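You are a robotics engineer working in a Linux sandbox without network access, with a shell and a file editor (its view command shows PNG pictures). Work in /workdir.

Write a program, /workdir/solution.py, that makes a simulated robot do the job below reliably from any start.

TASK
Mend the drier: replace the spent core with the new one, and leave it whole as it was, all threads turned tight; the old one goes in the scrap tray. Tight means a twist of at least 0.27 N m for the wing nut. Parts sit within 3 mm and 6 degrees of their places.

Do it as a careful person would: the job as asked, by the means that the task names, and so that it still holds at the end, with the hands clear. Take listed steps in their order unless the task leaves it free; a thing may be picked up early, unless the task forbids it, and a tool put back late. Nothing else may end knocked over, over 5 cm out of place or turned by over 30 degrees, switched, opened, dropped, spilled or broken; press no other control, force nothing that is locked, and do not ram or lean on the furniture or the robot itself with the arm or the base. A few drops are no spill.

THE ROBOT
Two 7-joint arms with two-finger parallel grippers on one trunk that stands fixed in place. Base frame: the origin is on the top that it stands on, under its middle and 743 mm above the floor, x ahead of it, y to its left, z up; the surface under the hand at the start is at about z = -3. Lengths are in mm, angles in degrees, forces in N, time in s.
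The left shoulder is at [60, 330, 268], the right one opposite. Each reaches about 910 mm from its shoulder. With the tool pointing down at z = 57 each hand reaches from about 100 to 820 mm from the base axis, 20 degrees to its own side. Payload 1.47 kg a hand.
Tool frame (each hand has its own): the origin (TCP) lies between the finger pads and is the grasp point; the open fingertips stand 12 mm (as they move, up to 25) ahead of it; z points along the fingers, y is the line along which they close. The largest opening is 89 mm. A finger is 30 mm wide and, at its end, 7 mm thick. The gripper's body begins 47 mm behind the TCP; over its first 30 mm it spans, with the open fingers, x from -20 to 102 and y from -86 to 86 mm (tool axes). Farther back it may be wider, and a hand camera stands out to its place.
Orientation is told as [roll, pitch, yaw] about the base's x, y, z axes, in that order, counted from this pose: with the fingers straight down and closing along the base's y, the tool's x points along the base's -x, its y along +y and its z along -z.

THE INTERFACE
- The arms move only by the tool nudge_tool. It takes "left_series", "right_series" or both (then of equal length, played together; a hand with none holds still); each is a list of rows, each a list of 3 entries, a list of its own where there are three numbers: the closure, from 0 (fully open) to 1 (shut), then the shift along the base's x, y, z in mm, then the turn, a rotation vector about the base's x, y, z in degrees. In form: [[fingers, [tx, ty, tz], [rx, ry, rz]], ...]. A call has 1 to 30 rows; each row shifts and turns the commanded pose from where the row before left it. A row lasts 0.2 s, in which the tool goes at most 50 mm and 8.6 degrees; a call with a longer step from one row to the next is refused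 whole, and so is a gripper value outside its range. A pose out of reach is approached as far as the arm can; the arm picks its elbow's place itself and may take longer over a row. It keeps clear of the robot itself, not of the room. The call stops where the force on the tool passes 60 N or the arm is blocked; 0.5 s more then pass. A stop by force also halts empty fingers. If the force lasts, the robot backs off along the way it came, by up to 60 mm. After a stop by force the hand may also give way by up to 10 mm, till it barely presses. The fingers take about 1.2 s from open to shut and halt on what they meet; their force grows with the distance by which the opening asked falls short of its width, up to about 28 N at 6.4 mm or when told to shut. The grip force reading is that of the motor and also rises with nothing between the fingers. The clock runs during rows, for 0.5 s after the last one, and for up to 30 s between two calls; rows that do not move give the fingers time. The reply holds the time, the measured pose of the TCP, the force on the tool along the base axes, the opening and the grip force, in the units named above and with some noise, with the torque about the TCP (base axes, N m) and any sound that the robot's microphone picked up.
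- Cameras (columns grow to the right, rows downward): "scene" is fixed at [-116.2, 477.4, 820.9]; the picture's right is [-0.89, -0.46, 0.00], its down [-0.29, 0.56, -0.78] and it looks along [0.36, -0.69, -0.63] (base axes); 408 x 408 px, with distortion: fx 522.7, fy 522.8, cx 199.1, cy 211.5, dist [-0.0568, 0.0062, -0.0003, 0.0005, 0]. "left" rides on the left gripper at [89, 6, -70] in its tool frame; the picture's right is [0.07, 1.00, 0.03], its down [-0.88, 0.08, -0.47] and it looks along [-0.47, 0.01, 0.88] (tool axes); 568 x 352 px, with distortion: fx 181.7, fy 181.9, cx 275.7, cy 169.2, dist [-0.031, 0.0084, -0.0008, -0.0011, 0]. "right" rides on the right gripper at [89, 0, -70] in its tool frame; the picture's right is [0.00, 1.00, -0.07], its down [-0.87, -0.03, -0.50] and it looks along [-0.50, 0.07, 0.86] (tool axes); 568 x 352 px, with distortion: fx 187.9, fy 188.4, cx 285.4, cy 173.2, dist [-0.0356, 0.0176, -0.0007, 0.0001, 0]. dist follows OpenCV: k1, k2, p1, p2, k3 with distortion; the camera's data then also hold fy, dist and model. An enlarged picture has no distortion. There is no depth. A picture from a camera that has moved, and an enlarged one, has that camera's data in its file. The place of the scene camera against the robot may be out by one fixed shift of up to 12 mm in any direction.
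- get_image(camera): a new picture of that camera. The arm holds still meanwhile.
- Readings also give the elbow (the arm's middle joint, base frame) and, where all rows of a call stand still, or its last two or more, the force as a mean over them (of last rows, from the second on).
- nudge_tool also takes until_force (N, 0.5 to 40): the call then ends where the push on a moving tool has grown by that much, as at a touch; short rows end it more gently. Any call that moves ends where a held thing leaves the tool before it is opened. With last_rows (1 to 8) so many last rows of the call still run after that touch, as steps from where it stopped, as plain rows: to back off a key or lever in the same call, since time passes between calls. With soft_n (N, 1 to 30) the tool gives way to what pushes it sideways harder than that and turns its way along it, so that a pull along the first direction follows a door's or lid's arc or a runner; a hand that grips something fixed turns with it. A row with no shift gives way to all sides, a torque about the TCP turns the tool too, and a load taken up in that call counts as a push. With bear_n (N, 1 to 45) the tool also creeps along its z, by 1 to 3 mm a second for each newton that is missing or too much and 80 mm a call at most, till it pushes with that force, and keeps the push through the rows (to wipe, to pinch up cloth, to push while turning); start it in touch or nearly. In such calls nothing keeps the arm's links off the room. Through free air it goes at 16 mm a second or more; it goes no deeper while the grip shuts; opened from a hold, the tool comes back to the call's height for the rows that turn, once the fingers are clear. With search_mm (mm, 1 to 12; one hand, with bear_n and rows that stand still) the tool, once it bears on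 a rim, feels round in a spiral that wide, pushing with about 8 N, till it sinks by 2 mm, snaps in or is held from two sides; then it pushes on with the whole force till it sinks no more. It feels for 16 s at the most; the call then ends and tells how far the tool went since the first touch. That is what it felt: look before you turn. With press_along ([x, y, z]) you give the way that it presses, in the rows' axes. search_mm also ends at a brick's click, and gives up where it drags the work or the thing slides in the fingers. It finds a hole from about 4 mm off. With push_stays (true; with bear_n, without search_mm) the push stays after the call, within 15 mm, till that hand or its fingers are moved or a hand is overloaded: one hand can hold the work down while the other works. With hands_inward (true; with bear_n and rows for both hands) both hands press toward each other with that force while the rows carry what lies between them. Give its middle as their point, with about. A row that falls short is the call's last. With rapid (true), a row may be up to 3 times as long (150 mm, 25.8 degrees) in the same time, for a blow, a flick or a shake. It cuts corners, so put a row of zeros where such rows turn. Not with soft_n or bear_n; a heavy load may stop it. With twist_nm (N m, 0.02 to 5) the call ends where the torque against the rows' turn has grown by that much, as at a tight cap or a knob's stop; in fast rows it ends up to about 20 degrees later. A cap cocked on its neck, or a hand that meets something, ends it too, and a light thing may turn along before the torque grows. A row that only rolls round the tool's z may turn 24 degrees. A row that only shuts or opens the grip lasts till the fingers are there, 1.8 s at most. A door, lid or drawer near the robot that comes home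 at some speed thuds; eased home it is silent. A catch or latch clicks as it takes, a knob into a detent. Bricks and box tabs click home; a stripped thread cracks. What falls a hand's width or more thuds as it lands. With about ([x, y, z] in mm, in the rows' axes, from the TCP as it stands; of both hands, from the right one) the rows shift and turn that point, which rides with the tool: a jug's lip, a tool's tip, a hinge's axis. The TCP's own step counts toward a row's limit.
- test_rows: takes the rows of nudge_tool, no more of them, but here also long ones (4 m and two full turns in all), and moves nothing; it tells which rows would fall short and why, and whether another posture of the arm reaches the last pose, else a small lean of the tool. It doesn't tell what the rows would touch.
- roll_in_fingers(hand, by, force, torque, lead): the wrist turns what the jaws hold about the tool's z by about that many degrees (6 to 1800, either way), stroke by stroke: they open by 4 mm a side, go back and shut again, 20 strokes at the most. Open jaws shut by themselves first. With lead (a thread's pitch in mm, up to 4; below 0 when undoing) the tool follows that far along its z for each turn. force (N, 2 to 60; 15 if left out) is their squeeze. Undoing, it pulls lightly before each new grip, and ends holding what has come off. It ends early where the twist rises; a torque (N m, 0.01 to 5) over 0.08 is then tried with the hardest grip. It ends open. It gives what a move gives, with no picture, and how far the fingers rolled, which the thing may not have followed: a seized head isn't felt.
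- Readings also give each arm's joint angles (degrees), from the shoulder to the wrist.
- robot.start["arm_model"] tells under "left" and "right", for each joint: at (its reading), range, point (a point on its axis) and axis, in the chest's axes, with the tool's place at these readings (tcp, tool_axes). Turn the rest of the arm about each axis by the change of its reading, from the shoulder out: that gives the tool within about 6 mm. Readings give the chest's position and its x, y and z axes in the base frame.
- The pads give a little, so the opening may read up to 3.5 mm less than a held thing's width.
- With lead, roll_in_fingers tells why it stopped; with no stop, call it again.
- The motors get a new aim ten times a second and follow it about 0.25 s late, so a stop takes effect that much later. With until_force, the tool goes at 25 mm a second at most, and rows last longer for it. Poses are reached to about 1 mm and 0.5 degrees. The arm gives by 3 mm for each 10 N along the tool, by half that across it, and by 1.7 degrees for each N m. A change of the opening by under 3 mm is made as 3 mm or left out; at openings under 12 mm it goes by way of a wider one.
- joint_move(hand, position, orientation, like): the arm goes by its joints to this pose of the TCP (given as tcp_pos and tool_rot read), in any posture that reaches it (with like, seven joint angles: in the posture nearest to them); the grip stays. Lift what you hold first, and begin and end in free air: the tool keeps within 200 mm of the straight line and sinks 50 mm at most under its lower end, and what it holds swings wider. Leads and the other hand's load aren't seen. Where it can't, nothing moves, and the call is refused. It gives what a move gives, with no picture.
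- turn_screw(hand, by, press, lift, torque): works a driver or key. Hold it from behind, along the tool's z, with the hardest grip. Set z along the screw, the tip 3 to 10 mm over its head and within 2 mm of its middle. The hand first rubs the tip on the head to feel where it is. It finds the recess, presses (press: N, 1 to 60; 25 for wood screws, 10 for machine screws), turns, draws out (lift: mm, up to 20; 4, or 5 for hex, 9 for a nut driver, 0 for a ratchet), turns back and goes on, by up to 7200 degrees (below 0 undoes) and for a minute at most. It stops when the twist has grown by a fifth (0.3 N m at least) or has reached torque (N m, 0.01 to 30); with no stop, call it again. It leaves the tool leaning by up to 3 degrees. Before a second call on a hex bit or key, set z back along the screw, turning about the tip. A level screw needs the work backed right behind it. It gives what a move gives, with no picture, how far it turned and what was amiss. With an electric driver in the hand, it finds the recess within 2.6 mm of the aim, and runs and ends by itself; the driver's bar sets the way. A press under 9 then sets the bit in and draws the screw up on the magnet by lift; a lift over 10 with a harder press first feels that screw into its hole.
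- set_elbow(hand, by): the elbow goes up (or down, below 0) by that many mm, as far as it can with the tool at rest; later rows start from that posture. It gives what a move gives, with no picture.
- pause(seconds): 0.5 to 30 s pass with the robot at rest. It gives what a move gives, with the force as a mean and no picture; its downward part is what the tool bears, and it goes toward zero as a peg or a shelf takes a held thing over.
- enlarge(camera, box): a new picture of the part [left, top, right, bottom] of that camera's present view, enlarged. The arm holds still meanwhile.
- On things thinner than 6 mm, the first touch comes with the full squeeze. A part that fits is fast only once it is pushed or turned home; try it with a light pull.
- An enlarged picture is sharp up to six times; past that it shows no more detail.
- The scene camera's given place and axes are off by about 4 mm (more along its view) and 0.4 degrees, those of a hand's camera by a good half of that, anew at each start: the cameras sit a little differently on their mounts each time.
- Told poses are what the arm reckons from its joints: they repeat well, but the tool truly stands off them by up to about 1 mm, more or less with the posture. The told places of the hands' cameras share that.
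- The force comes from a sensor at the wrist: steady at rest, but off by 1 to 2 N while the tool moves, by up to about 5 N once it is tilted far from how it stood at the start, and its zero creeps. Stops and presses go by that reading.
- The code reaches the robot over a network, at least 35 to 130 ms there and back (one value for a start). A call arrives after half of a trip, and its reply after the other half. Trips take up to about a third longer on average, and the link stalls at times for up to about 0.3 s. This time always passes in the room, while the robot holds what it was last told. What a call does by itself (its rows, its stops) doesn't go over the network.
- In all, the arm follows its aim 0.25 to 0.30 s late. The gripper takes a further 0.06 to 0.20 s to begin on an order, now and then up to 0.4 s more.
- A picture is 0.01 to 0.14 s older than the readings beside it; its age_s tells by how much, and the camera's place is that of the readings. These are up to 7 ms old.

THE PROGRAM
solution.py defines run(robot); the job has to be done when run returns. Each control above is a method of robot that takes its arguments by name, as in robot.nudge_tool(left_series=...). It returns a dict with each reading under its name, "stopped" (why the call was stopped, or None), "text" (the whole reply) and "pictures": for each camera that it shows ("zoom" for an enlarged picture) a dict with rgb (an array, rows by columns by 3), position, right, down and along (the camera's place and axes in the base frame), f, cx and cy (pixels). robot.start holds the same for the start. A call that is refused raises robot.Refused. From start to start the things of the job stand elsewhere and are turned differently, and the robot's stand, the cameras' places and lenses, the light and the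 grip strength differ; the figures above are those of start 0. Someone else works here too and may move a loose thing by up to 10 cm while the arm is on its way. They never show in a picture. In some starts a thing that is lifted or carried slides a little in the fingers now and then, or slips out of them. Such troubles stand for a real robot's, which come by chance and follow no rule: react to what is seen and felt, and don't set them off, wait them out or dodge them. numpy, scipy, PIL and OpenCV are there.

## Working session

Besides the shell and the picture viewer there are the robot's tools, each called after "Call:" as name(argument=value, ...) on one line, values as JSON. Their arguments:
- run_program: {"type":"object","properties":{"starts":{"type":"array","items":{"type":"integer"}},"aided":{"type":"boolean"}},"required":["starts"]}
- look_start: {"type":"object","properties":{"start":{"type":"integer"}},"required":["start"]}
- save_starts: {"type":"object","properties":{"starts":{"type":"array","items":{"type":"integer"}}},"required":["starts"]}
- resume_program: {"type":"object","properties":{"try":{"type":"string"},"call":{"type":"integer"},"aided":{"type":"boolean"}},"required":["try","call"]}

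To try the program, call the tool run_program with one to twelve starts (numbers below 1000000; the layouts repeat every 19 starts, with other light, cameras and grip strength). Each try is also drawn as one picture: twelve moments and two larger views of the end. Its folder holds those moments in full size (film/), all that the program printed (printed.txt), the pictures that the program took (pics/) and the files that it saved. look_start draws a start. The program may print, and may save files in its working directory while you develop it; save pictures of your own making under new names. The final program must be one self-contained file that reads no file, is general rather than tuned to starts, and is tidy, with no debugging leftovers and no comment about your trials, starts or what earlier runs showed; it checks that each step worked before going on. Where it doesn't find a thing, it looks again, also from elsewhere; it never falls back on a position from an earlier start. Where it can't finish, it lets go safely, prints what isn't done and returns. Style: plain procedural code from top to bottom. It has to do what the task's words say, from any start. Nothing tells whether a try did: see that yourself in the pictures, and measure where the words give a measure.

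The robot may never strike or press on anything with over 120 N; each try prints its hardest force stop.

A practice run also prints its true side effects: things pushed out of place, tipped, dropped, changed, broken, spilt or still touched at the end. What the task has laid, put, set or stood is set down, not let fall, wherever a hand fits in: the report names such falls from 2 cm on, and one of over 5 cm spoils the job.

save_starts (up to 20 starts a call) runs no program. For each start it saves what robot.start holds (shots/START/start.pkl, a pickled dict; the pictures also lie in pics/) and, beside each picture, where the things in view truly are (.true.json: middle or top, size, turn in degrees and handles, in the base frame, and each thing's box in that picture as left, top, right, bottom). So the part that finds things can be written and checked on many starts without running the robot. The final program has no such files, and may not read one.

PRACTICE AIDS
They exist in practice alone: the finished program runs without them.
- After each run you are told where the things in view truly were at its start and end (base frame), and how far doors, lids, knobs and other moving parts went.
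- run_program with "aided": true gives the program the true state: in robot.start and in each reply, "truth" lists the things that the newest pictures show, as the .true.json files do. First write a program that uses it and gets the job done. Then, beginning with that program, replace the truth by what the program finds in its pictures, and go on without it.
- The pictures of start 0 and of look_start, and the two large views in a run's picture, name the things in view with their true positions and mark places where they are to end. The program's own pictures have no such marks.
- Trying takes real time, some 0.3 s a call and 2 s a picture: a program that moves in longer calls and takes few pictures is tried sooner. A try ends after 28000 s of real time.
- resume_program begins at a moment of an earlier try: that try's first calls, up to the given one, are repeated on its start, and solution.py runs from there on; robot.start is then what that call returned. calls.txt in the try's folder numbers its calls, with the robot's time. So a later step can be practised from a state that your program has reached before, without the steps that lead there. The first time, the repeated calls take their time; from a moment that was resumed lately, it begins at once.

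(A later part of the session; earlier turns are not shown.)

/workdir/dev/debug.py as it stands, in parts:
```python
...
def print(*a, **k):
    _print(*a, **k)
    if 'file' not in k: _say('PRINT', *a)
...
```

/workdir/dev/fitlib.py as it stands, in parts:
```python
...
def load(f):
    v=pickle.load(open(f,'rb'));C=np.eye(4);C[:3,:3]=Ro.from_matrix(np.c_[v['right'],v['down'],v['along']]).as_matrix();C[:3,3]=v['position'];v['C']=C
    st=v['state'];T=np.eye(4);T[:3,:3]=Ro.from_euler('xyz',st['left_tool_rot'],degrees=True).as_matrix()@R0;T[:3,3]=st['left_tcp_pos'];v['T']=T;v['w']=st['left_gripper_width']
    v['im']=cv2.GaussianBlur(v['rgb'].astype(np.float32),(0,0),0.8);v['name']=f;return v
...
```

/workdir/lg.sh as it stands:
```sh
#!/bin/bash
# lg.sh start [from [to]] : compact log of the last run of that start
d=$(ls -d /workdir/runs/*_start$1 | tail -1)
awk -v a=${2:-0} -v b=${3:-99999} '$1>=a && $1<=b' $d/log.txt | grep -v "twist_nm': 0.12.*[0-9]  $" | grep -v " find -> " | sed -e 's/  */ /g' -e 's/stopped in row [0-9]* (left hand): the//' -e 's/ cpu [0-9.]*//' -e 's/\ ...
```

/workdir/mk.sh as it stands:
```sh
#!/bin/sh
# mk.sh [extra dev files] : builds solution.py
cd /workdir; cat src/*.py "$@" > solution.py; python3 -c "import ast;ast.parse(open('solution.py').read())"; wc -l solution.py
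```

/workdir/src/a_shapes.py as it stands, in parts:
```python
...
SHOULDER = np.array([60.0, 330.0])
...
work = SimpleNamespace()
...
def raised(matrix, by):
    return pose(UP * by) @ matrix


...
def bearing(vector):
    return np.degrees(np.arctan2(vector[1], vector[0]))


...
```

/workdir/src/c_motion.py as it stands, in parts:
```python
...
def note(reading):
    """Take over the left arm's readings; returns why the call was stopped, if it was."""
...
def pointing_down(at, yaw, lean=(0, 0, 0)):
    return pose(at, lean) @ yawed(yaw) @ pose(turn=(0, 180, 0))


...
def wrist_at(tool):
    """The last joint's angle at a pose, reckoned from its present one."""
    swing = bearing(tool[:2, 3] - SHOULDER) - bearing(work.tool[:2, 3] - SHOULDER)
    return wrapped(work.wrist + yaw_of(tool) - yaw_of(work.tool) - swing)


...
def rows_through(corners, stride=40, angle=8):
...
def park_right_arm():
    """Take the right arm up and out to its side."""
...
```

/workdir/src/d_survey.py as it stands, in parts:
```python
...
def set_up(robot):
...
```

```bash
cd /workdir && W=210 ./lg.sh 202 | awk 'NR<=110'
```

```text
 13.1 find_on_table -> 0.84 shell [326.6 8.5 104.7] foot 34.2 yaw 93.8 tilt 0.0 | true [325, 8, 104] foot 36.0 yaw -86.0 tilt 0 v0-3 c11
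 25.6 identify -> True wing nut [329.6 -49.4 159.9] foot 147.8 yaw 102.0 tilt 0.2 | true [329, -50, 159] foot 147.0 yaw -78.0 tilt 0 v5-11 q 0.91 l 0.35 c26
 25.6 identify -> True wing nut [321.7 65.8 158.7] foot 146.5 yaw 93.8 tilt 0.2 | true [321, 66, 158] foot 146.0 yaw -86.0 tilt 0 v5-11 q 0.89 l 0.33 c26
 25.6 measure_drier -> v4-12 c26
 25.6 mount [0.6 -0.9 0.6] [-0.1 -0.1 -0.4] size 0.926 table -3.7 shell [325.7 8.2 106.3] foot 36.2 yaw 94.0 tilt 0.0 | true [325, 8, 104] foot 36.0 yaw -86.0 tilt 0
 25.6 find_on_table -> 0.73 leaflet [538.4 -304.3 133.5] foot -3.6 yaw 72.7 tilt 0.0 | true [534, -286, 123] foot -4.0 yaw -107.0 tilt 0 v0-10 c26
 25.6 find_on_table -> 0.71 scrap tray [445.4 299.1 12.6] foot -3.8 yaw 26.7 tilt 0.0 | true [445, 299, 13] foot -4.0 yaw -63.0 tilt 0 v0-10 c26
 25.6 find_on_table -> 0.94 new core [445.6 14.6 34. ] foot -5.8 yaw -1.8 tilt 0.0 | true [445, 14, 36] foot -4.0 yaw 29.0 tilt 0 v0-10 c26
 25.6 survey -> None v0-12 c26
 66.8 identify -> True shell [325.8 8.2 106.2] foot 36.1 yaw 93.9 tilt 0.1 | true [325, 8, 104] foot 36.0 yaw -86.0 tilt 0 v13-14 q 0.87 l 0.25 c33
 75.8 identify -> True scrap tray [445.1 300. 14. ] foot -2.0 yaw 26.7 tilt 0.0 | true [445, 299, 13] foot -4.0 yaw -63.0 tilt 0 v16-17 q 0.86 l 0.42 c41
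 86.7 identify -> True new core [444.7 14.1 35.1] foot -4.7 yaw -1.4 tilt 0.9 | true [445, 14, 36] foot -4.0 yaw 29.0 tilt 0 v19-20 q 0.71 l 0.34 c49
 92.9 identify -> True wing nut [329.3 -49.6 159.3] foot 147.2 yaw 101.8 tilt 0.4 | true [329, -50, 159] foot 147.0 yaw -78.0 tilt 0 v21-22 q 0.82 l 0.34 c55
 98.9 identify -> True wing nut [321.4 65.8 158.2] foot 146.0 yaw 94.1 tilt 0.1 | true [321, 66, 158] foot 146.0 yaw -86.0 tilt 0 v23-24 q 0.90 l 0.38 c61
 104.2 straddle -> (180, np.float64(41.82850953563269)) wing nut [329.5 -49.4 159.3] foot 147.2 yaw 101.8 tilt 0.0 | true [329, -50, 159] foot 147.0 yaw -78.0 tilt 0 c65
 201.7 identify -> False new core [444.7 14.1 35.1] foot -4.7 yaw -1.4 tilt 0.9 | true [445, 14, 36] foot -4.0 yaw 29.0 tilt 0 v25-25 q 0.49 l 0.00 c117
 204.2 look_in_hand -> True wing nut [369.8 -170.4 29.9] foot 17.8 yaw 60.2 tilt 0.5 | true [369, -170, 29] foot 17.0 yaw -120.0 tilt 0 v26-26 grip [0.1 -0. 39.4] [-0.1 0.2] q 0.67 l 0.11 c119
 206.4 . {'until_force': 5} [369.7, -171.0, 36.1] -119.7 F [-0.2, -0.4, 1.2] Tz 0.0 w 4.8 the force on the tool changed by as much 
 206.4 lower_onto -> None wing nut [370. -170. 8.5] foot -3.7 yaw 60.0 tilt 0.0 | true [369, -170, 29] foot 17.0 yaw -120.0 tilt 0 v25-26 c120
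 206.4 tool [369.7 -171. 36.1] yaw -120 lean [0.3 -0.1] wrist 127 w 4.8
 207.7 take_nut_off -> None wing nut [370. -170. 8.5] foot -3.7 yaw 60.0 tilt 0.0 | true [369, -170, 29] foot 17.0 yaw -120.0 tilt 0 v25-26 c121
 214.9 identify -> True wing nut [369.9 -170.3 8.7] foot -3.4 yaw 60.3 tilt 0.1 | true [369, -170, 8] foot -4.0 yaw -120.0 tilt 0 v27-28 q 0.92 l 0.38 c128
 224.1 straddle -> (180, np.float64(19.080832485411364)) wing nut [321.6 65.8 158.2] foot 146.0 yaw 94.1 tilt 0.0 | true [321, 66, 158] foot 146.0 yaw -86.0 tilt 0 c135
 340.2 look_in_hand -> True wing nut [460.3 129.9 29.8] foot 17.7 yaw 79.8 tilt 0.1 | true [460, 129, 29] foot 17.0 yaw -100.0 tilt 0 v30-30 grip [0.3 -0.1 39.9] [-0.2 0.3] q 0.70 l 0.14 c197
 342.4 . {'until_force': 5} [460.3, 128.7, 36.4] -99.9 F [-0.1, 0.4, 1.2] Tz 0.0 w 4.8 the force on the tool changed by as much 
 342.4 lower_onto -> None wing nut [460. 130. 8.5] foot -3.7 yaw 80.0 tilt 0.0 | true [460, 129, 29] foot 17.0 yaw -100.0 tilt 0 v29-30 c198
 342.4 tool [460.3 128.7 36.4] yaw -100 lean [-0.2 -0.3] wrist 126 w 4.8
 343.9 take_nut_off -> None wing nut [460. 130. 8.5] foot -3.7 yaw 80.0 tilt 0.0 | true [460, 129, 29] foot 17.0 yaw -100.0 tilt 0 v29-30 c199
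 351.2 identify -> True wing nut [460.3 129.2 8.7] foot -3.5 yaw 80.1 tilt 0.2 | true [460, 129, 8] foot -4.0 yaw -100.0 tilt 0 v31-32 q 0.91 l 0.38 c206
 358.7 still_there -> True shell [325.6 8.3 106.2] foot 36.1 yaw 93.9 tilt 0.1 | true [325, 8, 104] foot 36.0 yaw -86.0 tilt 0 v34-34 q 0.81 l 0.25 c211
 364.5 pick -> None shell [325.6 8.3 106.2] foot 36.1 yaw 93.9 tilt 0.1 | true [325, 8, 104] foot 36.0 yaw -86.0 tilt 0 v33-34 c215
 364.5 tool [325.5 8.2 173.3] yaw -176 lean [-0.1 -0.1] wrist 32 w 22.1
 372.7 look_in_hand -> True shell [146.5 -109.5 87.7] foot 17.6 yaw 79.9 tilt 0.4 | true [146, -109, 85] foot 17.0 yaw -100.0 tilt 0 v35-35 grip [-0.1 -0.3 137.4] [0.2 0.2] q 0.80 l 0.16 c219
 375.4 . {'until_force': 14} [146.6, -110.3, 133.7] 169.8 F [-0.2, 0.1, -5.4] Tz -0.01 w 22.1 the force on the tool changed by as much 
 375.4 lower_onto -> None shell [145. -110. 66.5] foot -3.7 yaw 80.0 tilt 0.0 | true [146, -109, 85] foot 17.0 yaw -100.0 tilt 0 v35-35 c220
 375.4 tool [146.6 -110.3 133.7] yaw 170 lean [-0.1 -0.1] wrist 36 w 22.1
 384.1 identify -> True shell [146.5 -110.9 66.6] foot -3.5 yaw 79.8 tilt 0.2 | true [146, -111, 64] foot -4.0 yaw -100.0 tilt 0 v36-37 q 0.85 l 0.28 c228
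 390.8 identify -> True spring plate [325.6 8.1 122.3] foot 107.5 yaw 93.6 tilt 0.9 | true [325, 8, 123] foot 108.0 yaw -86.0 tilt 0 v38-39 q 0.80 l 0.33 c234
 397.6 still_there -> True spring plate [325.7 8. 122.3] foot 107.5 yaw 93.4 tilt 0.9 | true [325, 8, 123] foot 108.0 yaw -86.0 tilt 0 v41-41 q 0.84 l 0.28 c239
 402.7 pick -> None spring plate [325.7 8. 122.3] foot 107.5 yaw 93.4 tilt 0.9 | true [325, 8, 123] foot 108.0 yaw -86.0 tilt 0 v40-41 c243
 402.7 tool [326.5 8.6 147.8] yaw -117 lean [-0.4 0.4] wrist 78 w 25.6
 407.0 identify -> False new core [444.7 14.1 35.1] foot -4.7 yaw -1.4 tilt 0.9 | true [445, 14, 36] foot -4.0 yaw 29.0 tilt 0 v42-42 q 0.00 l 0.10 c246
 409.6 look_in_hand -> True spring plate [175.2 40.3 32.9] foot 18.0 yaw 99.9 tilt 0.5 | true [175, 41, 34] foot 18.0 yaw -79.0 tilt 1 v43-43 grip [-0.8 -0. 39.9] [1. 0.5] q 0.80 l 0.22 c248
 411.8 . {'until_force': 5} [175.5, 40.1, 35.9] -110.5 F [0.0, 0.2, 1.0] Tz 0.0 w 25.6 the force on the tool changed by as much 
 411.8 lower_onto -> None spring plate [175. 40. 11.2] foot -3.7 yaw 100.0 tilt 0.0 | true [175, 41, 34] foot 18.0 yaw -79.0 tilt 1 v42-43 c249
 411.8 tool [175.5 40.1 35.9] yaw -111 lean [0.3 -0.7] wrist 88 w 25.6
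 421.2 identify -> True spring plate [175.2 39.6 10.7] foot -4.1 yaw 99.7 tilt 1.0 | true [175, 40, 12] foot -4.0 yaw -79.0 tilt 0 v44-45 q 0.80 l 0.37 c257
 428.3 identify -> True spent core [325.5 8.3 75.1] foot 35.3 yaw 94.4 tilt 0.5 | true [325, 8, 76] foot 36.0 yaw -86.0 tilt 0 v46-47 q 0.75 l 0.25 c263
 435.5 still_there -> True spent core [325.8 8.5 75.1] foot 35.3 yaw 94.7 tilt 0.5 | true [325, 8, 76] foot 36.0 yaw -86.0 tilt 0 v49-49 q 0.76 l 0.17 c268
 440.9 pick -> None spent core [325.8 8.5 75.1] foot 35.3 yaw 94.7 tilt 0.5 | true [325, 8, 76] foot 36.0 yaw -86.0 tilt 0 v48-49 c271
 440.9 tool [325.8 8.5 110.2] yaw -96 lean [-0.6 0.4] wrist 100 w 50.6
 448.8 look_in_hand -> True spent core [444.4 300.5 86. ] foot 46.2 yaw 105.3 tilt 0.5 | true [444, 300, 85] foot 45.0 yaw -76.0 tilt 0 v51-51 grip [1.8 0.3 73.5] [-0.9 -0.3] q 0.67 l 0.21 c276
 451.9 . {'until_force': 5} [444.5, 299.6, 74.2] -84.9 F [-0.1, -0.1, -1.6] Tz -0.01 w 50.6 the force on the tool changed by as much 
 451.9 lower_onto -> None spent core [445.1 300. 40.2] foot 0.3 yaw 105.0 tilt 0.0 | true [444, 300, 85] foot 45.0 yaw -76.0 tilt 0 v50-51 c277
 451.9 tool [444.5 299.6 74.2] yaw -85 lean [-0.4 0.1] wrist 100 w 50.6
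 460.6 identify -> True spent core [444.8 299.9 40. ] foot 0.2 yaw 104.9 tilt 0.1 | true [444, 299, 40] foot 0.0 yaw -76.0 tilt 0 v52-53 q 0.86 l 0.36 c285
 470.2 still_there -> True new core [444.5 14.4 35.1] foot -4.7 yaw -1.6 tilt 0.9 | true [445, 14, 36] foot -4.0 yaw 29.0 tilt 0 v56-56 q 0.66 l 0.26 c292
 477.0 pick -> None new core [444.5 14.4 35.1] foot -4.7 yaw -1.6 tilt 0.9 | true [445, 14, 36] foot -4.0 yaw 29.0 tilt 0 v54-56 c296
 477.0 tool [445.1 14.8 70.3] yaw 169 lean [-0.5 0.3] wrist 48 w 50.9
 480.4 look_in_hand -> True new core [325.3 6.1 107.2] foot 67.4 yaw -56.0 tilt 0.8 | true [325, 7, 107] foot 66.0 yaw -25.0 tilt 1 v57-57 grip [0.9 -0.1 73.9] [-0.5 0.2] q 0.67 l 0.23 c299
 484.6 . {'until_force': 5} [325.7, 7.8, 110.3] 113.9 F [0.0, -0.5, 0.6] Tz 0.0 w 50.9 the force on the tool changed by as much 
 484.6 lower_onto -> None new core [325.7 8.2 76. ] foot 36.2 yaw -56.0 tilt 0.0 | true [325, 7, 107] foot 66.0 yaw -25.0 tilt 1 v57-57 c302
 484.6 tool [325.7 7.8 110.3] yaw 114 lean [0.4 0.6] wrist -12 w 50.9
 493.1 identify -> True new core [325.5 7.3 75.9] foot 36.1 yaw -56.3 tilt 0.8 | true [325, 8, 76] foot 36.0 yaw -25.0 tilt 0 v58-59 q 0.77 l 0.32 c310
 502.9 still_there -> True spring plate [175.5 39.5 10.7] foot -4.1 yaw 99.5 tilt 1.0 | true [175, 40, 12] foot -4.0 yaw -79.0 tilt 0 v62-62 q 0.79 l 0.33 c317
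 507.6 pick -> None spring plate [175.5 39.5 10.7] foot -4.1 yaw 99.5 tilt 1.0 | true [175, 40, 12] foot -4.0 yaw -79.0 tilt 0 v60-62 c320
 507.6 tool [175.6 39.9 35.2] yaw -140 lean [-0.5 0.9] wrist 59 w 25.6
 509.9 . {} [175.3, 40.2, 162.8] -140.4 F [-0.7, 0.4, 0.2] Tz -0.01 w 0.0 the held thing left the tool; the comman 
 512.5 PRINT Mishap: the spring plate has slipped.
 520.6 identify -> True shell [146.7 -110.9 66.8] foot -3.4 yaw 79.8 tilt 0.1 | true [146, -111, 64] foot -4.0 yaw -100.0 tilt 0 v63-64 q 0.87 l 0.25 c330
 531.6 identify -> True scrap tray [443.4 293.7 13.1] foot -2.6 yaw 26.8 tilt 0.0 | true [445, 299, 13] foot -4.0 yaw -63.0 tilt 0 v66-67 q 0.62 l 0.25 c338
 541.7 identify -> True new core [325.7 8.4 75.3] foot 35.4 yaw -56.3 tilt 1.1 | true [325, 8, 76] foot 36.0 yaw -25.0 tilt 0 v68-69 q 0.75 l 0.29 c344
 549.9 identify -> True spent core [444.8 299.8 39.5] foot -0.4 yaw 104.9 tilt 0.1 | true [444, 299, 40] foot 0.0 yaw -76.0 tilt 0 v71-72 q 0.82 l 0.39 c352
 559.2 identify -> True wing nut [369.6 -170.4 8.6] foot -3.6 yaw 60.3 tilt 0.1 | true [369, -170, 8] foot -4.0 yaw -120.0 tilt 0 v74-75 q 0.92 l 0.38 c360
 567.6 identify -> True wing nut [460.5 129.3 8.6] foot -3.5 yaw 80.1 tilt 0.2 | true [460, 129, 8] foot -4.0 yaw -100.0 tilt 0 v77-78 q 0.91 l 0.38 c368
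 572.6 elbow [-124.1, 147.2, 413.1] [-36.6, -67.6, 46.0, 114.7, 47.4, 115.1, 106.0]
 612.0 identify -> True spring plate [175.2 41.2 11.8] foot -3.0 yaw 99.5 tilt 0.3 | true [175, 41, 12] foot -4.0 yaw -83.0 tilt 0 v83-84 q 0.93 l 0.46 c383
 620.8 identify -> True spring plate [175.3 41. 10.6] foot -4.2 yaw 99.1 tilt 0.8 | true [175, 41, 12] foot -4.0 yaw -83.0 tilt 0 v85-86 q 0.81 l 0.40 c389
 620.8 hunt -> True spring plate [175.3 41. 10.6] foot -4.2 yaw 99.1 tilt 0.8 | true [175, 41, 12] foot -4.0 yaw -83.0 tilt 0 v79-86 c389
 628.1 still_there -> True spring plate [175.3 40.9 10.6] foot -4.2 yaw 99.3 tilt 0.8 | true [175, 41, 12] foot -4.0 yaw -83.0 tilt 0 v88-88 q 0.79 l 0.35 c394
 634.9 pick -> None spring plate [175.3 40.9 10.6] foot -4.2 yaw 99.3 tilt 0.8 | true [175, 41, 12] foot -4.0 yaw -83.0 tilt 0 v87-88 c400
 634.9 tool [175.1 41.9 34.5] yaw -141 lean [-0.3 1. ] wrist 55 w 25.6
 639.0 look_in_hand -> True spring plate [326.5 8. 133.8] foot 118.9 yaw 120.4 tilt 0.8 | true [327, 9, 137] foot 121.0 yaw -63.0 tilt 1 v89-89 grip [-1. 0.2 46.9] [-0.7 -0. ] q 0.57 l 0.18 c403
 643.7 . {'until_force': 5} [326.9, 9.6, 151.9] -120.3 F [-1.5, -0.5, 1.0] Tz -0.01 w 25.3 the force on the tool changed by as much 
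 643.7 lower_onto -> None spring plate [326.2 8.9 121.9] foot 107.1 yaw 120.0 tilt 0.0 | true [327, 9, 137] foot 121.0 yaw -63.0 tilt 1 v89-89 c407
 643.7 tool [326.9 9.6 151.9] yaw -120 lean [-0.4 0.1] wrist 70 w 25.3
 651.8 identify -> True spring plate [326.5 9.3 122.4] foot 107.6 yaw 119.6 tilt 0.8 | true [326, 9, 123] foot 108.0 yaw -64.0 tilt 0 v90-91 q 0.82 l 0.37 c415
 659.2 still_there -> True shell [146.7 -110.9 66.8] foot -3.4 yaw 79.8 tilt 0.1 | true [146, -111, 64] foot -4.0 yaw -100.0 tilt 0 v93-93 q 0.85 l 0.20 c420
 664.5 pick -> None shell [146.7 -110.9 66.8] foot -3.4 yaw 79.8 tilt 0.1 | true [146, -111, 64] foot -4.0 yaw -100.0 tilt 0 v92-93 c423
 664.5 tool [147. -110.6 134.3] yaw 170 lean [0.1 -0.3] wrist 32 w 22.1
 669.4 look_in_hand -> True shell [325.6 9. 238.1] foot 168.0 yaw 93.8 tilt 0.3 | true [325, 9, 236] foot 168.0 yaw -86.0 tilt 0 v94-94 grip [-1.1 0.2 137.9] [0.3 -0.1] q 0.81 l 0.17 c426
 677.2 look_in_hand -> True shell [324.9 8.4 133.7] foot 63.5 yaw 94.3 tilt 0.3 | true [324, 8, 131] foot 63.0 yaw -86.0 tilt 0 v95-95 grip [-1. 0.3 137.9] [0.2 -0.1] q 0.76 l 0.19 c431
 680.8 . {'until_force': 14} [326.6, 8.2, 174.0] -176.1 F [-0.1, 0.0, -5.6] Tz -0.01 w 22.1 the force on the tool changed by as much 
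 680.8 lower_onto -> None shell [325.7 8.2 106.3] foot 36.2 yaw 94.0 tilt 0.0 | true [324, 8, 131] foot 63.0 yaw -86.0 tilt 0 v94-95 c433
 680.8 tool [326.6 8.2 174. ] yaw -176 lean [0.2 -0.5] wrist 27 w 22.1
 688.8 identify -> True shell [326.2 8. 106.6] foot 36.5 yaw 93.9 tilt 0.1 | true [326, 8, 104] foot 36.0 yaw -86.0 tilt 0 v96-97 q 0.90 l 0.31 c441
 696.6 still_there -> True wing nut [369.4 -170.2 8.6] foot -3.6 yaw 60.2 tilt 0.1 | true [369, -170, 8] foot -4.0 yaw -120.0 tilt 0 v98-98 q 0.92 l 0.34 c446
 701.3 pick -> None wing nut [369.4 -170.2 8.6] foot -3.6 yaw 60.2 tilt 0.1 | true [369, -170, 8] foot -4.0 yaw -120.0 tilt 0 v98-98 c449
 701.3 tool [369.4 -170.9 35.1] yaw 61 lean [-0.2 0. ] wrist -36 w 5.1
 710.4 look_in_hand -> True wing nut [330.2 -49. 179.2] foot 167.1 yaw -96.2 tilt 0.1 | true [330, -49, 178] foot 166.0 yaw 84.0 tilt 0 v99-99 grip [-0.5 -0. 38.9] [0. -0.1] q 0.68 l 0.09 c453
 713.1 . {'until_force': 5} [329.7, -48.8, 192.8] -95.4 F [-0.4, 0.5, 1.2] Tz -0.03 w 4.8 the force on the tool changed by as much 
 713.1 lower_onto -> None wing nut [329.7 -49.3 167.3] foot 155.2 yaw -96.0 tilt 0.0 | true [330, -49, 178] foot 166.0 yaw 84.0 tilt 0 v99-99 c455
 713.1 tool [329.7 -48.8 192.8] yaw -95 lean [0.2 0.1] wrist 140 w 4.8
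 725.6 put_nut_on -> None wing nut [329.5 -49.8 166.5] foot 154.4 yaw -36.1 tilt 0.1 | true [330, -49, 178] foot 166.0 yaw 84.0 tilt 0 v98-99 c459
 733.4 identify -> True wing nut [329.6 -49.5 165.6] foot 153.4 yaw -35.7 tilt 0.3 | true [329, -50, 164] foot 152.0 yaw 144.0 tilt 0 v100-101 q 0.91 l 0.35 c466
 739.4 straddle -> (180, np.float64(69.30462735832407)) wing nut [329.6 -49.4 165.6] foot 153.4 yaw -35.7 tilt 0.0 | true [329, -50, 164] foot 152.0 yaw 144.0 tilt 0 c470
 838.6 . {'twist_nm': 0.12} [329.3, -49.8, 185.9] 88.7 F [0.1, 0.5, 0.5] Tz -0.05 w 4.8 the torque grew by the amount asked; the 
 842.0 turn_tight -> False c517
 842.0 twists 85:0.12 82:0.14 78:0.16 74:0.16
 860.2 turn_tight -> True c535
```

```bash
cd /workdir && W=200 ./lg.sh 200 | head -70
```

```text
 18.1 find_on_table -> 0.6 shell [152.9 -113.8 110.4] foot 36.2 yaw 82.6 tilt 0.0 | true [152, -111, 110] foot 39.0 yaw -97.0 tilt 0 v0-3 c11
 32.2 identify -> True wing nut [144.1 -171.2 167.5] foot 154.8 yaw 113.1 tilt 0.5 | true [144, -171, 168] foot 155.0 yaw 113.0 tilt 0 v5-11 q 0.90 l 0.36 c26
 32.2 identify -> True wing nut [158.6 -51.8 165.1] foot 152.5 yaw 83.2 tilt 0.3 | true [159, -52, 166] foot 153.0 yaw -97.0 tilt 0 v5-11 q 0.89 l 0.36 c26
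 32.2 measure_drier -> v4-12 c26
 32.2 mount [-2.1 -1. 1.7] [0.2 -0.2 0.1] size 0.964 table -3.5 shell [151.3 -111.6 110.9] foot 37.9 yaw 83.2 tilt 0.0 | true [152, -111, 110] foot 39.0 yaw -97.0 tilt 0
 32.2 find_on_table -> 0.73 leaflet [380.5 -365.8 124.3] foot -1.4 yaw 63.1 tilt 0.0 | true [380, -367, 124] foot -3.0 yaw -117.0 tilt 0 v0-10 c26
 32.2 find_on_table -> 0.69 scrap tray [136.9 147.7 13.1] foot -3.4 yaw 114.3 tilt 0.0 | true [138, 148, 15] foot -3.0 yaw -66.0 tilt 0 v0-10 c26
 32.2 find_on_table -> 0.88 new core [45. -218. 36.8] foot -4.7 yaw -1.3 tilt 0.0 | true [46, -218, 39] foot -3.0 yaw -98.0 tilt 0 v0-10 c26
 32.2 survey -> None v0-12 c26
 72.4 identify -> True shell [151.5 -111.6 111.5] foot 38.5 yaw 83.1 tilt 0.1 | true [152, -111, 110] foot 39.0 yaw -97.0 tilt 0 v13-14 q 0.86 l 0.24 c33
 80.5 identify -> True scrap tray [137.1 148.4 13.8] foot -2.7 yaw 114.4 tilt 0.0 | true [138, 148, 15] foot -3.0 yaw -66.0 tilt 0 v15-16 q 0.83 l 0.37 c39
 94.0 identify -> False new core [45. -218. 36.8] foot -4.7 yaw -1.3 tilt 0.0 | true [46, -218, 39] foot -3.0 yaw -98.0 tilt 0 v18-19 q 0.71 l 0.05 c47
 94.0 identify -> False new core [45. -218. 36.8] foot -4.7 yaw -1.3 tilt 0.0 | true [46, -218, 39] foot -3.0 yaw -98.0 tilt 0 v18-19 q 0.71 l 0.05 c47
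 104.8 x left hand would fall short: row 5, 6 (row 5: the arm is stretched; short by 26.0 mm and 14.0 degrees; no clear posture reaches the
 104.8 x left hand would fall short: row 2, 3, 4, 5, 6, 7, 8 (row 2: the arm is stretched; short by 5.0 mm and 0.0 degrees; no clear postur
 104.8 identify -> False new core [617.2 -118.6 22.1] foot 22.1 yaw 0.0 tilt 90.0 | true [46, -218, 39] foot -3.0 yaw -98.0 tilt 0 q 0.00 l 0.00 c68
 104.8 x left hand would fall short: row 5, 6, 7 (row 5: the arm is stretched; short by 39.0 mm and 21.0 degrees; no clear posture reaches 
 104.8 identify -> False new core [617.7 -118.3 22.1] foot 22.1 yaw 180.0 tilt 90.0 | true [46, -218, 39] foot -3.0 yaw -98.0 tilt 0 q 0.00 l 0.00 c80
 129.6 identify -> False new core [110.3 145.7 22.1] foot 22.1 yaw -60.0 tilt 90.0 | true [46, -218, 39] foot -3.0 yaw -98.0 tilt 0 v24-25 q 0.28 l 0.11 c86
 129.6 identify -> False new core [617.2 -118.6 22.1] foot 22.1 yaw 0.0 tilt 90.0 | true [46, -218, 39] foot -3.0 yaw -98.0 tilt 0 q 0.00 l 0.00 c86
 129.6 identify -> False new core [617.7 -118.3 22.1] foot 22.1 yaw 180.0 tilt 90.0 | true [46, -218, 39] foot -3.0 yaw -98.0 tilt 0 q 0.00 l 0.00 c86
 129.6 identify -> False new core [110.3 145.7 22.1] foot 22.1 yaw -60.0 tilt 90.0 | true [46, -218, 39] foot -3.0 yaw -98.0 tilt 0 v24-25 q 0.33 l 0.11 c86
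 129.6 hunt -> False new core [110.3 145.7 22.1] foot 22.1 yaw -60.0 tilt 90.0 | true [46, -218, 39] foot -3.0 yaw -98.0 tilt 0 v20-25 c86
 142.1 x left hand would fall short: row 2, 3 (row 2: the arm is stretched; short by 60.0 mm and 4.0 degrees; no clear posture reaches the 
 142.1 x left hand would fall short: row 2, 3 (row 2: the arm is stretched; short by 71.0 mm and 12.0 degrees; no clear posture reaches the
 142.1 identify -> False new core [606.3 -193.2 22.1] foot 22.1 yaw 160.0 tilt 90.0 | true [46, -218, 39] foot -3.0 yaw -98.0 tilt 0 q 0.00 l 0.00 c113
 142.1 x left hand would fall short: row 2, 3, 4 (row 2: the arm is stretched; short by 38.0 mm and 9.0 degrees; no clear posture reaches t
 142.1 identify -> False new core [614.6 -196.9 22.1] foot 22.1 yaw -20.0 tilt 90.0 | true [46, -218, 39] foot -3.0 yaw -98.0 tilt 0 q 0.00 l 0.00 c131
 142.1 x left hand would fall short: row 2 (row 2: the arm is stretched; short by 69.0 mm and 4.0 degrees; no clear posture reaches the las
 142.1 x left hand would fall short: row 3 (row 3: the arm is stretched; short by 91.0 mm and 15.0 degrees; no clear posture reaches the la
 142.1 identify -> False new core [614. -197.1 22.1] foot 22.1 yaw -20.0 tilt 90.0 | true [46, -218, 39] foot -3.0 yaw -98.0 tilt 0 q 0.00 l 0.00 c149
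 142.1 identify -> False new core [606.3 -193.2 22.1] foot 22.1 yaw 160.0 tilt 90.0 | true [46, -218, 39] foot -3.0 yaw -98.0 tilt 0 q 0.00 l 0.00 c149
 142.1 identify -> False new core [614.6 -196.9 22.1] foot 22.1 yaw -20.0 tilt 90.0 | true [46, -218, 39] foot -3.0 yaw -98.0 tilt 0 q 0.00 l 0.00 c149
 142.1 identify -> False new core [614. -197.1 22.1] foot 22.1 yaw -20.0 tilt 90.0 | true [46, -218, 39] foot -3.0 yaw -98.0 tilt 0 q 0.00 l 0.00 c149
 142.1 hunt -> False new core [614. -197.1 22.1] foot 22.1 yaw -20.0 tilt 90.0 | true [46, -218, 39] foot -3.0 yaw -98.0 tilt 0 v26-29 c149
 169.0 x left hand would fall short: row 4, 5, 6 (row 4: the arm is stretched; short by 28.0 mm and 14.0 degrees; no clear posture reaches 
 169.0 x left hand would fall short: row 5, 6, 7 (row 5: the arm is stretched; short by 15.0 mm and 9.0 degrees; no clear posture reaches t
 169.0 identify -> False new core [614.6 -151.7 22.1] foot 22.1 yaw -10.0 tilt 90.0 | true [46, -218, 39] foot -3.0 yaw -98.0 tilt 0 q 0.00 l 0.00 c176
 169.0 x left hand would fall short: row 6 (row 6: the arm is stretched; short by 45.0 mm and 30.0 degrees; no clear posture reaches the la
 169.0 x left hand would fall short: row 6, 7 (row 6: the arm is stretched; short by 51.0 mm and 34.0 degrees; no clear posture reaches the
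 169.0 identify -> False new core [615.7 -154. 22.1] foot 22.1 yaw -10.0 tilt 90.0 | true [46, -218, 39] foot -3.0 yaw -98.0 tilt 0 q 0.00 l 0.00 c194
 192.7 identify -> False new core [132.3 93. 26.7] foot 26.7 yaw 120.0 tilt 90.0 | true [46, -218, 39] foot -3.0 yaw -98.0 tilt 0 v34-35 q 0.35 l 0.12 c200
 192.7 identify -> False new core [614.6 -151.7 22.1] foot 22.1 yaw -10.0 tilt 90.0 | true [46, -218, 39] foot -3.0 yaw -98.0 tilt 0 q 0.00 l 0.00 c200
 192.7 identify -> False new core [615.7 -154. 22.1] foot 22.1 yaw -10.0 tilt 90.0 | true [46, -218, 39] foot -3.0 yaw -98.0 tilt 0 q 0.00 l 0.00 c200
 192.7 identify -> False new core [132.3 93. 26.7] foot 26.7 yaw 120.0 tilt 90.0 | true [46, -218, 39] foot -3.0 yaw -98.0 tilt 0 v34-35 q 0.32 l 0.12 c200
 192.7 hunt -> False new core [132.3 93. 26.7] foot 26.7 yaw 120.0 tilt 90.0 | true [46, -218, 39] foot -3.0 yaw -98.0 tilt 0 v30-35 c200
 222.0 identify -> False new core [642.9 30. 22.1] foot 22.1 yaw -20.0 tilt 90.0 | true [46, -218, 39] foot -3.0 yaw -98.0 tilt 0 v40-40 q 0.42 l 0.22 c212
 224.3 identify -> False new core [646. 29.1 22.1] foot 22.1 yaw -10.0 tilt 90.0 | true [46, -218, 39] foot -3.0 yaw -98.0 tilt 0 v41-41 q 0.29 l 0.22 c215
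 224.3 x left hand would fall short: row 1, 2, 3, 4 (row 1: joint 1 at its end (1 is at the shoulder); short by 58.0 mm and 0.0 degrees; no
 224.3 x left hand would fall short: row 1, 2, 3, 4, 5 (row 1: joint 1 at its end (1 is at the shoulder); short by 58.0 mm and 0.0 degrees;
 224.3 identify -> False new core [607.7 -309.1 22.1] foot 22.1 yaw 170.0 tilt 90.0 | true [46, -218, 39] foot -3.0 yaw -98.0 tilt 0 q 0.00 l 0.00 c233
 224.3 identify -> False new core [642.9 30. 22.1] foot 22.1 yaw -20.0 tilt 90.0 | true [46, -218, 39] foot -3.0 yaw -98.0 tilt 0 v40-40 q 0.37 l 0.14 c233
 224.3 identify -> False new core [646. 29.1 22.1] foot 22.1 yaw -10.0 tilt 90.0 | true [46, -218, 39] foot -3.0 yaw -98.0 tilt 0 v41-41 q 0.47 l 0.22 c233
 224.3 identify -> False new core [607.7 -309.1 22.1] foot 22.1 yaw 170.0 tilt 90.0 | true [46, -218, 39] foot -3.0 yaw -98.0 tilt 0 q 0.00 l 0.00 c233
 224.3 hunt -> False new core [607.7 -309.1 22.1] foot 22.1 yaw 170.0 tilt 90.0 | true [46, -218, 39] foot -3.0 yaw -98.0 tilt 0 v36-41 c233
 224.3 hunt -> False new core ? c234
 224.3 hunt -> False new core ? c235
 224.3 PRINT Stopped: cannot find the new core. Not done: the whole job.
 234.6 x left hand would fall short: row 1, 2 (row 1: joint 1 at its end (1 is at the shoulder); short by 22.0 mm and 0.0 degrees; another 
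 234.6 x left hand would fall short: row 1 (row 1: joint 1 at its end (1 is at the shoulder); short by 22.0 mm and 0.0 degrees; another pos
 234.6 x left hand would fall short: row 1, 2 (row 1: joint 1 at its end (1 is at the shoulder); short by 22.0 mm and 0.0 degrees; another 
 234.6 x left hand would fall short: row 1 (row 1: joint 1 at its end (1 is at the shoulder); short by 22.0 mm and 0.0 degrees; another pos
 234.6 x left hand would fall short: row 1, 4 (row 1: joint 1 at its end (1 is at the shoulder); short by 22.0 mm and 0.0 degrees; another 
 244.3 PRINT The hand may not be clear: the hand has fallen short of its target.
```

```bash
cd /workdir && python3 -c "
import pickle
s=pickle.load(open('shots/0/start.pkl','rb'))
m=s['arm_model']['left']
print(type(m))
import json
print(json.dumps(m,default=str)[:2500])
"; head -20 runs/015_start200/calls.txt; tail -12 runs/015_start200/calls.txt | cut -c1-250; cat dev/kin.py; grep -h elbow runs/01[345]*/log.txt | head -30
```

```text
<class 'dict'>
{"at": [49.07, -20.77, -12.85, 106.23, -4.57, 93.99, -143.26], "range": [[-175.0, 175.0], [-116.0, 118.0], [-175.0, 175.0], [-3.0, 181.0], [-175.0, 175.0], [-95.0, 178.0], [-175.0, 175.0]], "point": [[60.0, 330.0, 0.0], [60.0, 330.0, 0.0], [-8.1, 408.5, 274.0], [32.1, 380.0, 292.1], [305.3, 183.9, 393.4], [305.3, 183.9, 393.4], [366.3, 138.5, 296.5]], "axis": [[0.0, 0.0, -1.0], [0.7556, 0.6551, 0.0], [0.2323, -0.2679, -0.935], [0.6004, 0.7958, -0.0789], [-0.7997, 0.5963, -0.0706], [0.5978, 0.8017, 0.0006], [-0.0011, 0.0001, 1.0]], "slides": [false, false, false, false, false, false, false], "tcp": [366.5, 138.5, 146.7], "tool_axes": [[-1.0, -0.0005, -0.0011], [-0.0005, 1.0, -0.0001], [0.0011, -0.0001, -1.0]]}
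1 3.3 s nudge_tool
2 10.1 s joint_move
3 10.3 s test_rows
4 12.7 s nudge_tool
5 12.8 s get_image
6 14.2 s nudge_tool
7 14.3 s get_image
8 16.6 s nudge_tool
9 16.7 s get_image
10 18.1 s nudge_tool
11 18.2 s get_image
12 21.5 s test_rows
13 24.1 s nudge_tool
14 24.2 s get_image
15 24.3 s enlarge
16 26.5 s nudge_tool
17 26.7 s get_image
18 26.8 s enlarge
19 28.2 s nudge_tool
20 28.4 s get_image
282 241.6 s test_rows
283 241.8 s test_rows
284 241.9 s test_rows
285 242.1 s test_rows
286 242.3 s test_rows
287 242.4 s test_rows
288 242.6 s test_rows
289 242.7 s test_rows
290 242.9 s test_rows
291 243.1 s test_rows
292 243.2 s test_rows
293 244.3 s nudge_tool
import pickle,numpy as np
from scipy.spatial.transform import Rotation as Ro
AM=pickle.load(open('/workdir/shots/0/start.pkl','rb'))['arm_model']
def fk(h,q):
    m=AM[h];R=np.eye(3);t=np.zeros(3);pts=[]
    for a,p,ax,qq in zip(m['at'],m['point'],m['axis'],q):
        p=np.array(p);pts.append(R@p+t+[0,0,268]);r=Ro.from_rotvec(np.radians(qq-a)*np.array(ax)).as_matrix()
        t=R@(p-r@p)+t;R=R@r
    T=R@np.array(m['tool_axes']).T
    return R@np.array(m['tcp'])+t+[0,0,268],Ro.from_matrix(T@np.diag([-1.,1,-1])).as_euler('xyz',degrees=True),np.array(pts)
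if __name__=='__main__':
    np.set_printoptions(precision=0,suppress=True)
    for q in ([60.5,-22.9,-21.4,107.2,-8.1,94.2,-139.9],[110,0,-150,120,0,60,-140],[110,0,-150,110,0,70,-140],[110,20,-150,120,10,77,-140],[110,-10,-140,120,-10,52,-140],[100,0,-135,120,0,60,-140]):
        p,e,pts=fk('right',q);print(q,p,e,pts[3],pts[5])
 306.2   elbow [234.0, 129.0, 402.2] [49.0, 53.1, 0.3, 33.4, 5.5, 101.9, 35.5]
 661.6   elbow [337.8, 261.9, 349.8] [3.7, 76.7, 106.1, 121.1, -74.2, 87.3, -110.1]
 664.6   elbow [323.9, 200.0, 313.0] [16.0, 82.3, 96.4, 113.9, -85.8, 81.9, -151.4]
 572.6   elbow [-124.1, 147.2, 413.1] [-36.6, -67.6, 46.0, 114.7, 47.4, 115.1, 106.0]
```

```bash
cd /workdir && cat > dev/exp_posture.py <<'EOF'

def run(robot):
    set_up(robot)
    park_right_arm()
    def J(r): return '%s elbow %s tcp %s t %.1f' % (r['left_joint angles'], r['left_elbow'], r['left_tcp_pos'], r['clock'])
    rng = np.random.default_rng(1)
    pts = [(280,-40,400),(150,-110,300),(137,148,200),(45,-218,250),(170,-160,360),(110,145,360),(280,-40,400),(200,-130,400),(132,93,360),(420,60,400),(600,30,360),(445,299,200),(150,100,150),(445,299,200),(150,100,350),(500,-100,200)]
    mode = robot.start['left_tcp_pos'][0]
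    for rnd in range(3):
        print('ROUND', rnd)
        for p in pts:
            t = pointing_down(p, 0); t = pointing_down(p, -wrist_at(t))
            cs = [raised(work.tool, max(0, 330 - work.tool[2,3])), raised(t, max(0, 330 - p[2])), raised(t, max(0, 250 - p[2]))]
            rows = rows_through(cs)
            for f in range(0, len(rows), 30):
                r = robot.nudge_tool(left_series=rows[f:f+30]); note(r)
            print(p, J(r), r['stopped'] or '')
            if rnd == 1 and abs(r['left_joint angles'][2]) > 20:
                try:
                    r = robot.set_elbow(hand='left', by=200); note(r)
                    print('   set_elbow', J(r), [l for l in r['text'].split('\n') if not l.startswith(('left', 'right', 'chest', 'clock'))])
                except robot.Refused as e: print('   refused', e)
            if rnd == 2 and abs(r['left_joint angles'][2]) > 20:
                q = list(r['left_joint angles']); q[0] = -bearing(work.tool[:2,3] - SHOULDER); q[2] = q[4] = 0; q[1] = 0
                try:
                    r = robot.joint_move(hand='left', position=r['left_tcp_pos'], orientation=r['left_tool_rot'], like=[float(x) for x in q]); note(r)
                    print('   joint_move', J(r), [l for l in r['text'].split('\n') if not l.startswith(('left', 'right', 'chest', 'clock'))])
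                except robot.Refused as e: print('   refused', e)
EOF
./mk.sh dev/exp_posture.py
```

```text
1589 solution.py
```

Call:
run_program(starts=[200], aided=true)

```text
start 200: the program ran to its end; ended at 122 s after 59 calls; force stops 15, the hardest at 100 N; side effects: none; picture: runs/016_start200/film.png
truly, at the start (base frame, mm): new core middle [46.0, -218.0, 39.0], turned -98.0 degrees; drier shell middle [152.0, -111.0, 110.0], turned -97.0 degrees; wing nut middle [159.0, -52.0, 166.0], turned -97.0 degrees; wing nut middle [144.0, -171.0, 168.0], turned 113.0 degrees; leaflet middle [380.0, -367.0, 124.0], turned -117.0 degrees
truly, at the end (base frame, mm): new core middle [46.0, -218.0, 39.0], turned -98.0 degrees; drier shell middle [152.0, -111.0, 110.0], turned -97.0 degrees; wing nut middle [159.0, -52.0, 166.0], turned -97.0 degrees; wing nut middle [144.0, -171.0, 168.0], turned 113.0 degrees; leaflet middle [380.0, -367.0, 124.0], turned -117.0 degrees
 elbow [58.1, 205.1, 538.0] tcp [45.5, -218.5, 257.7] t 96.2 ['stops so far: 10, the hardest at 100 N']
(170, -160, 360) [80.7, 5.2, -3.5, 89.0, 0.0, 85.8, 0.0] elbow [76.1, 252.9, 555.0] tcp [169.9, -159.9, 360.8] t 98.0 
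(110, 145, 360) [81.0, -55.6, -2.9, 136.8, -2.4, 98.7, 4.0] elbow [29.0, 540.0, 477.0] tcp [109.7, 145.1, 358.6] t 100.4 
(280, -40, 400) [76.1, -7.9, -15.1, 96.8, -1.9, 90.9, -2.1] elbow [75.8, 324.0, 565.0] tcp [279.6, -40.2, 400.5] t 103.2 
(200, -130, 400) [80.7, 2.4, -7.9, 85.8, 0.1, 91.7, -1.6] elbow [77.1, 267.8, 558.9] tcp [200.5, -129.7, 400.3] t 105.4 
(132, 93, 360) [83.1, -44.3, -6.0, 131.4, -4.1, 92.8, 5.5] elbow [45.1, 497.0, 513.9] tcp [132.6, 91.9, 361.2] t 108.0 
(420, 60, 400) [69.5, -5.0, -30.5, 93.6, -2.3, 90.5, -3.6] elbow [91.9, 320.9, 564.0] tcp [418.6, 59.9, 398.8] t 111.0 
   joint_move [39.0, -4.3, -1.9, 93.7, 0.0, 90.5, -5.5] elbow [85.0, 312.2, 564.0] tcp [417.6, 59.2, 398.6] t 112.5 ['stops so far: 10, the hardest at 100 N']
(600, 30, 360) [34.7, 21.2, -5.2, 66.4, 1.5, 91.2, 0.4] elbow [190.0, 246.2, 522.0] tcp [554.2, 36.1, 368.9] t 114.1 stopped in row 5 (left hand): the force on the tool passed its limit at 97 N (the readings are from after the stop); the commanded pose is now the measured one
(445, 299, 200) [32.4, 11.4, -6.4, 81.1, 1.0, 88.8, 0.6] elbow [154.9, 277.1, 544.9] tcp [528.9, 93.4, 360.1] t 115.5 stopped in row 4 (left hand): the force on the tool passed its limit at 77 N (the readings are from after the stop); the commanded pose is now the measured one
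(150, 100, 150) [32.0, 12.4, -6.3, 79.2, 1.3, 91.0, -0.3] elbow [160.2, 274.0, 543.0] tcp [527.5, 94.7, 361.2] t 116.4 stopped in row 2 (left hand): the force on the tool passed its limit at 85 N (the readings are from after the stop); the commanded pose is now the measured one
(445, 299, 200) [32.0, 13.8, -6.1, 76.9, 0.2, 93.6, -0.4] elbow [165.1, 271.1, 540.0] tcp [526.3, 97.8, 362.6] t 117.4 stopped in row 2 (left hand): the force on the tool passed its limit at 97 N (the readings are from after the stop); the commanded pose is now the measured one
(150, 100, 350) [31.7, 14.0, -5.9, 76.4, 0.7, 94.2, -0.8] elbow [166.0, 271.2, 540.0] tcp [525.9, 97.6, 363.5] t 118.4 stopped in row 2 (left hand): the force on the tool passed its limit at 79 N (the readings are from after the stop); the commanded pose is now the measured one
(500, -100, 200) [42.1, 28.5, 3.0, 75.3, -1.5, 75.5, 1.3] elbow [196.0, 202.9, 499.9] tcp [501.6, -99.7, 248.4] t 121.5
```

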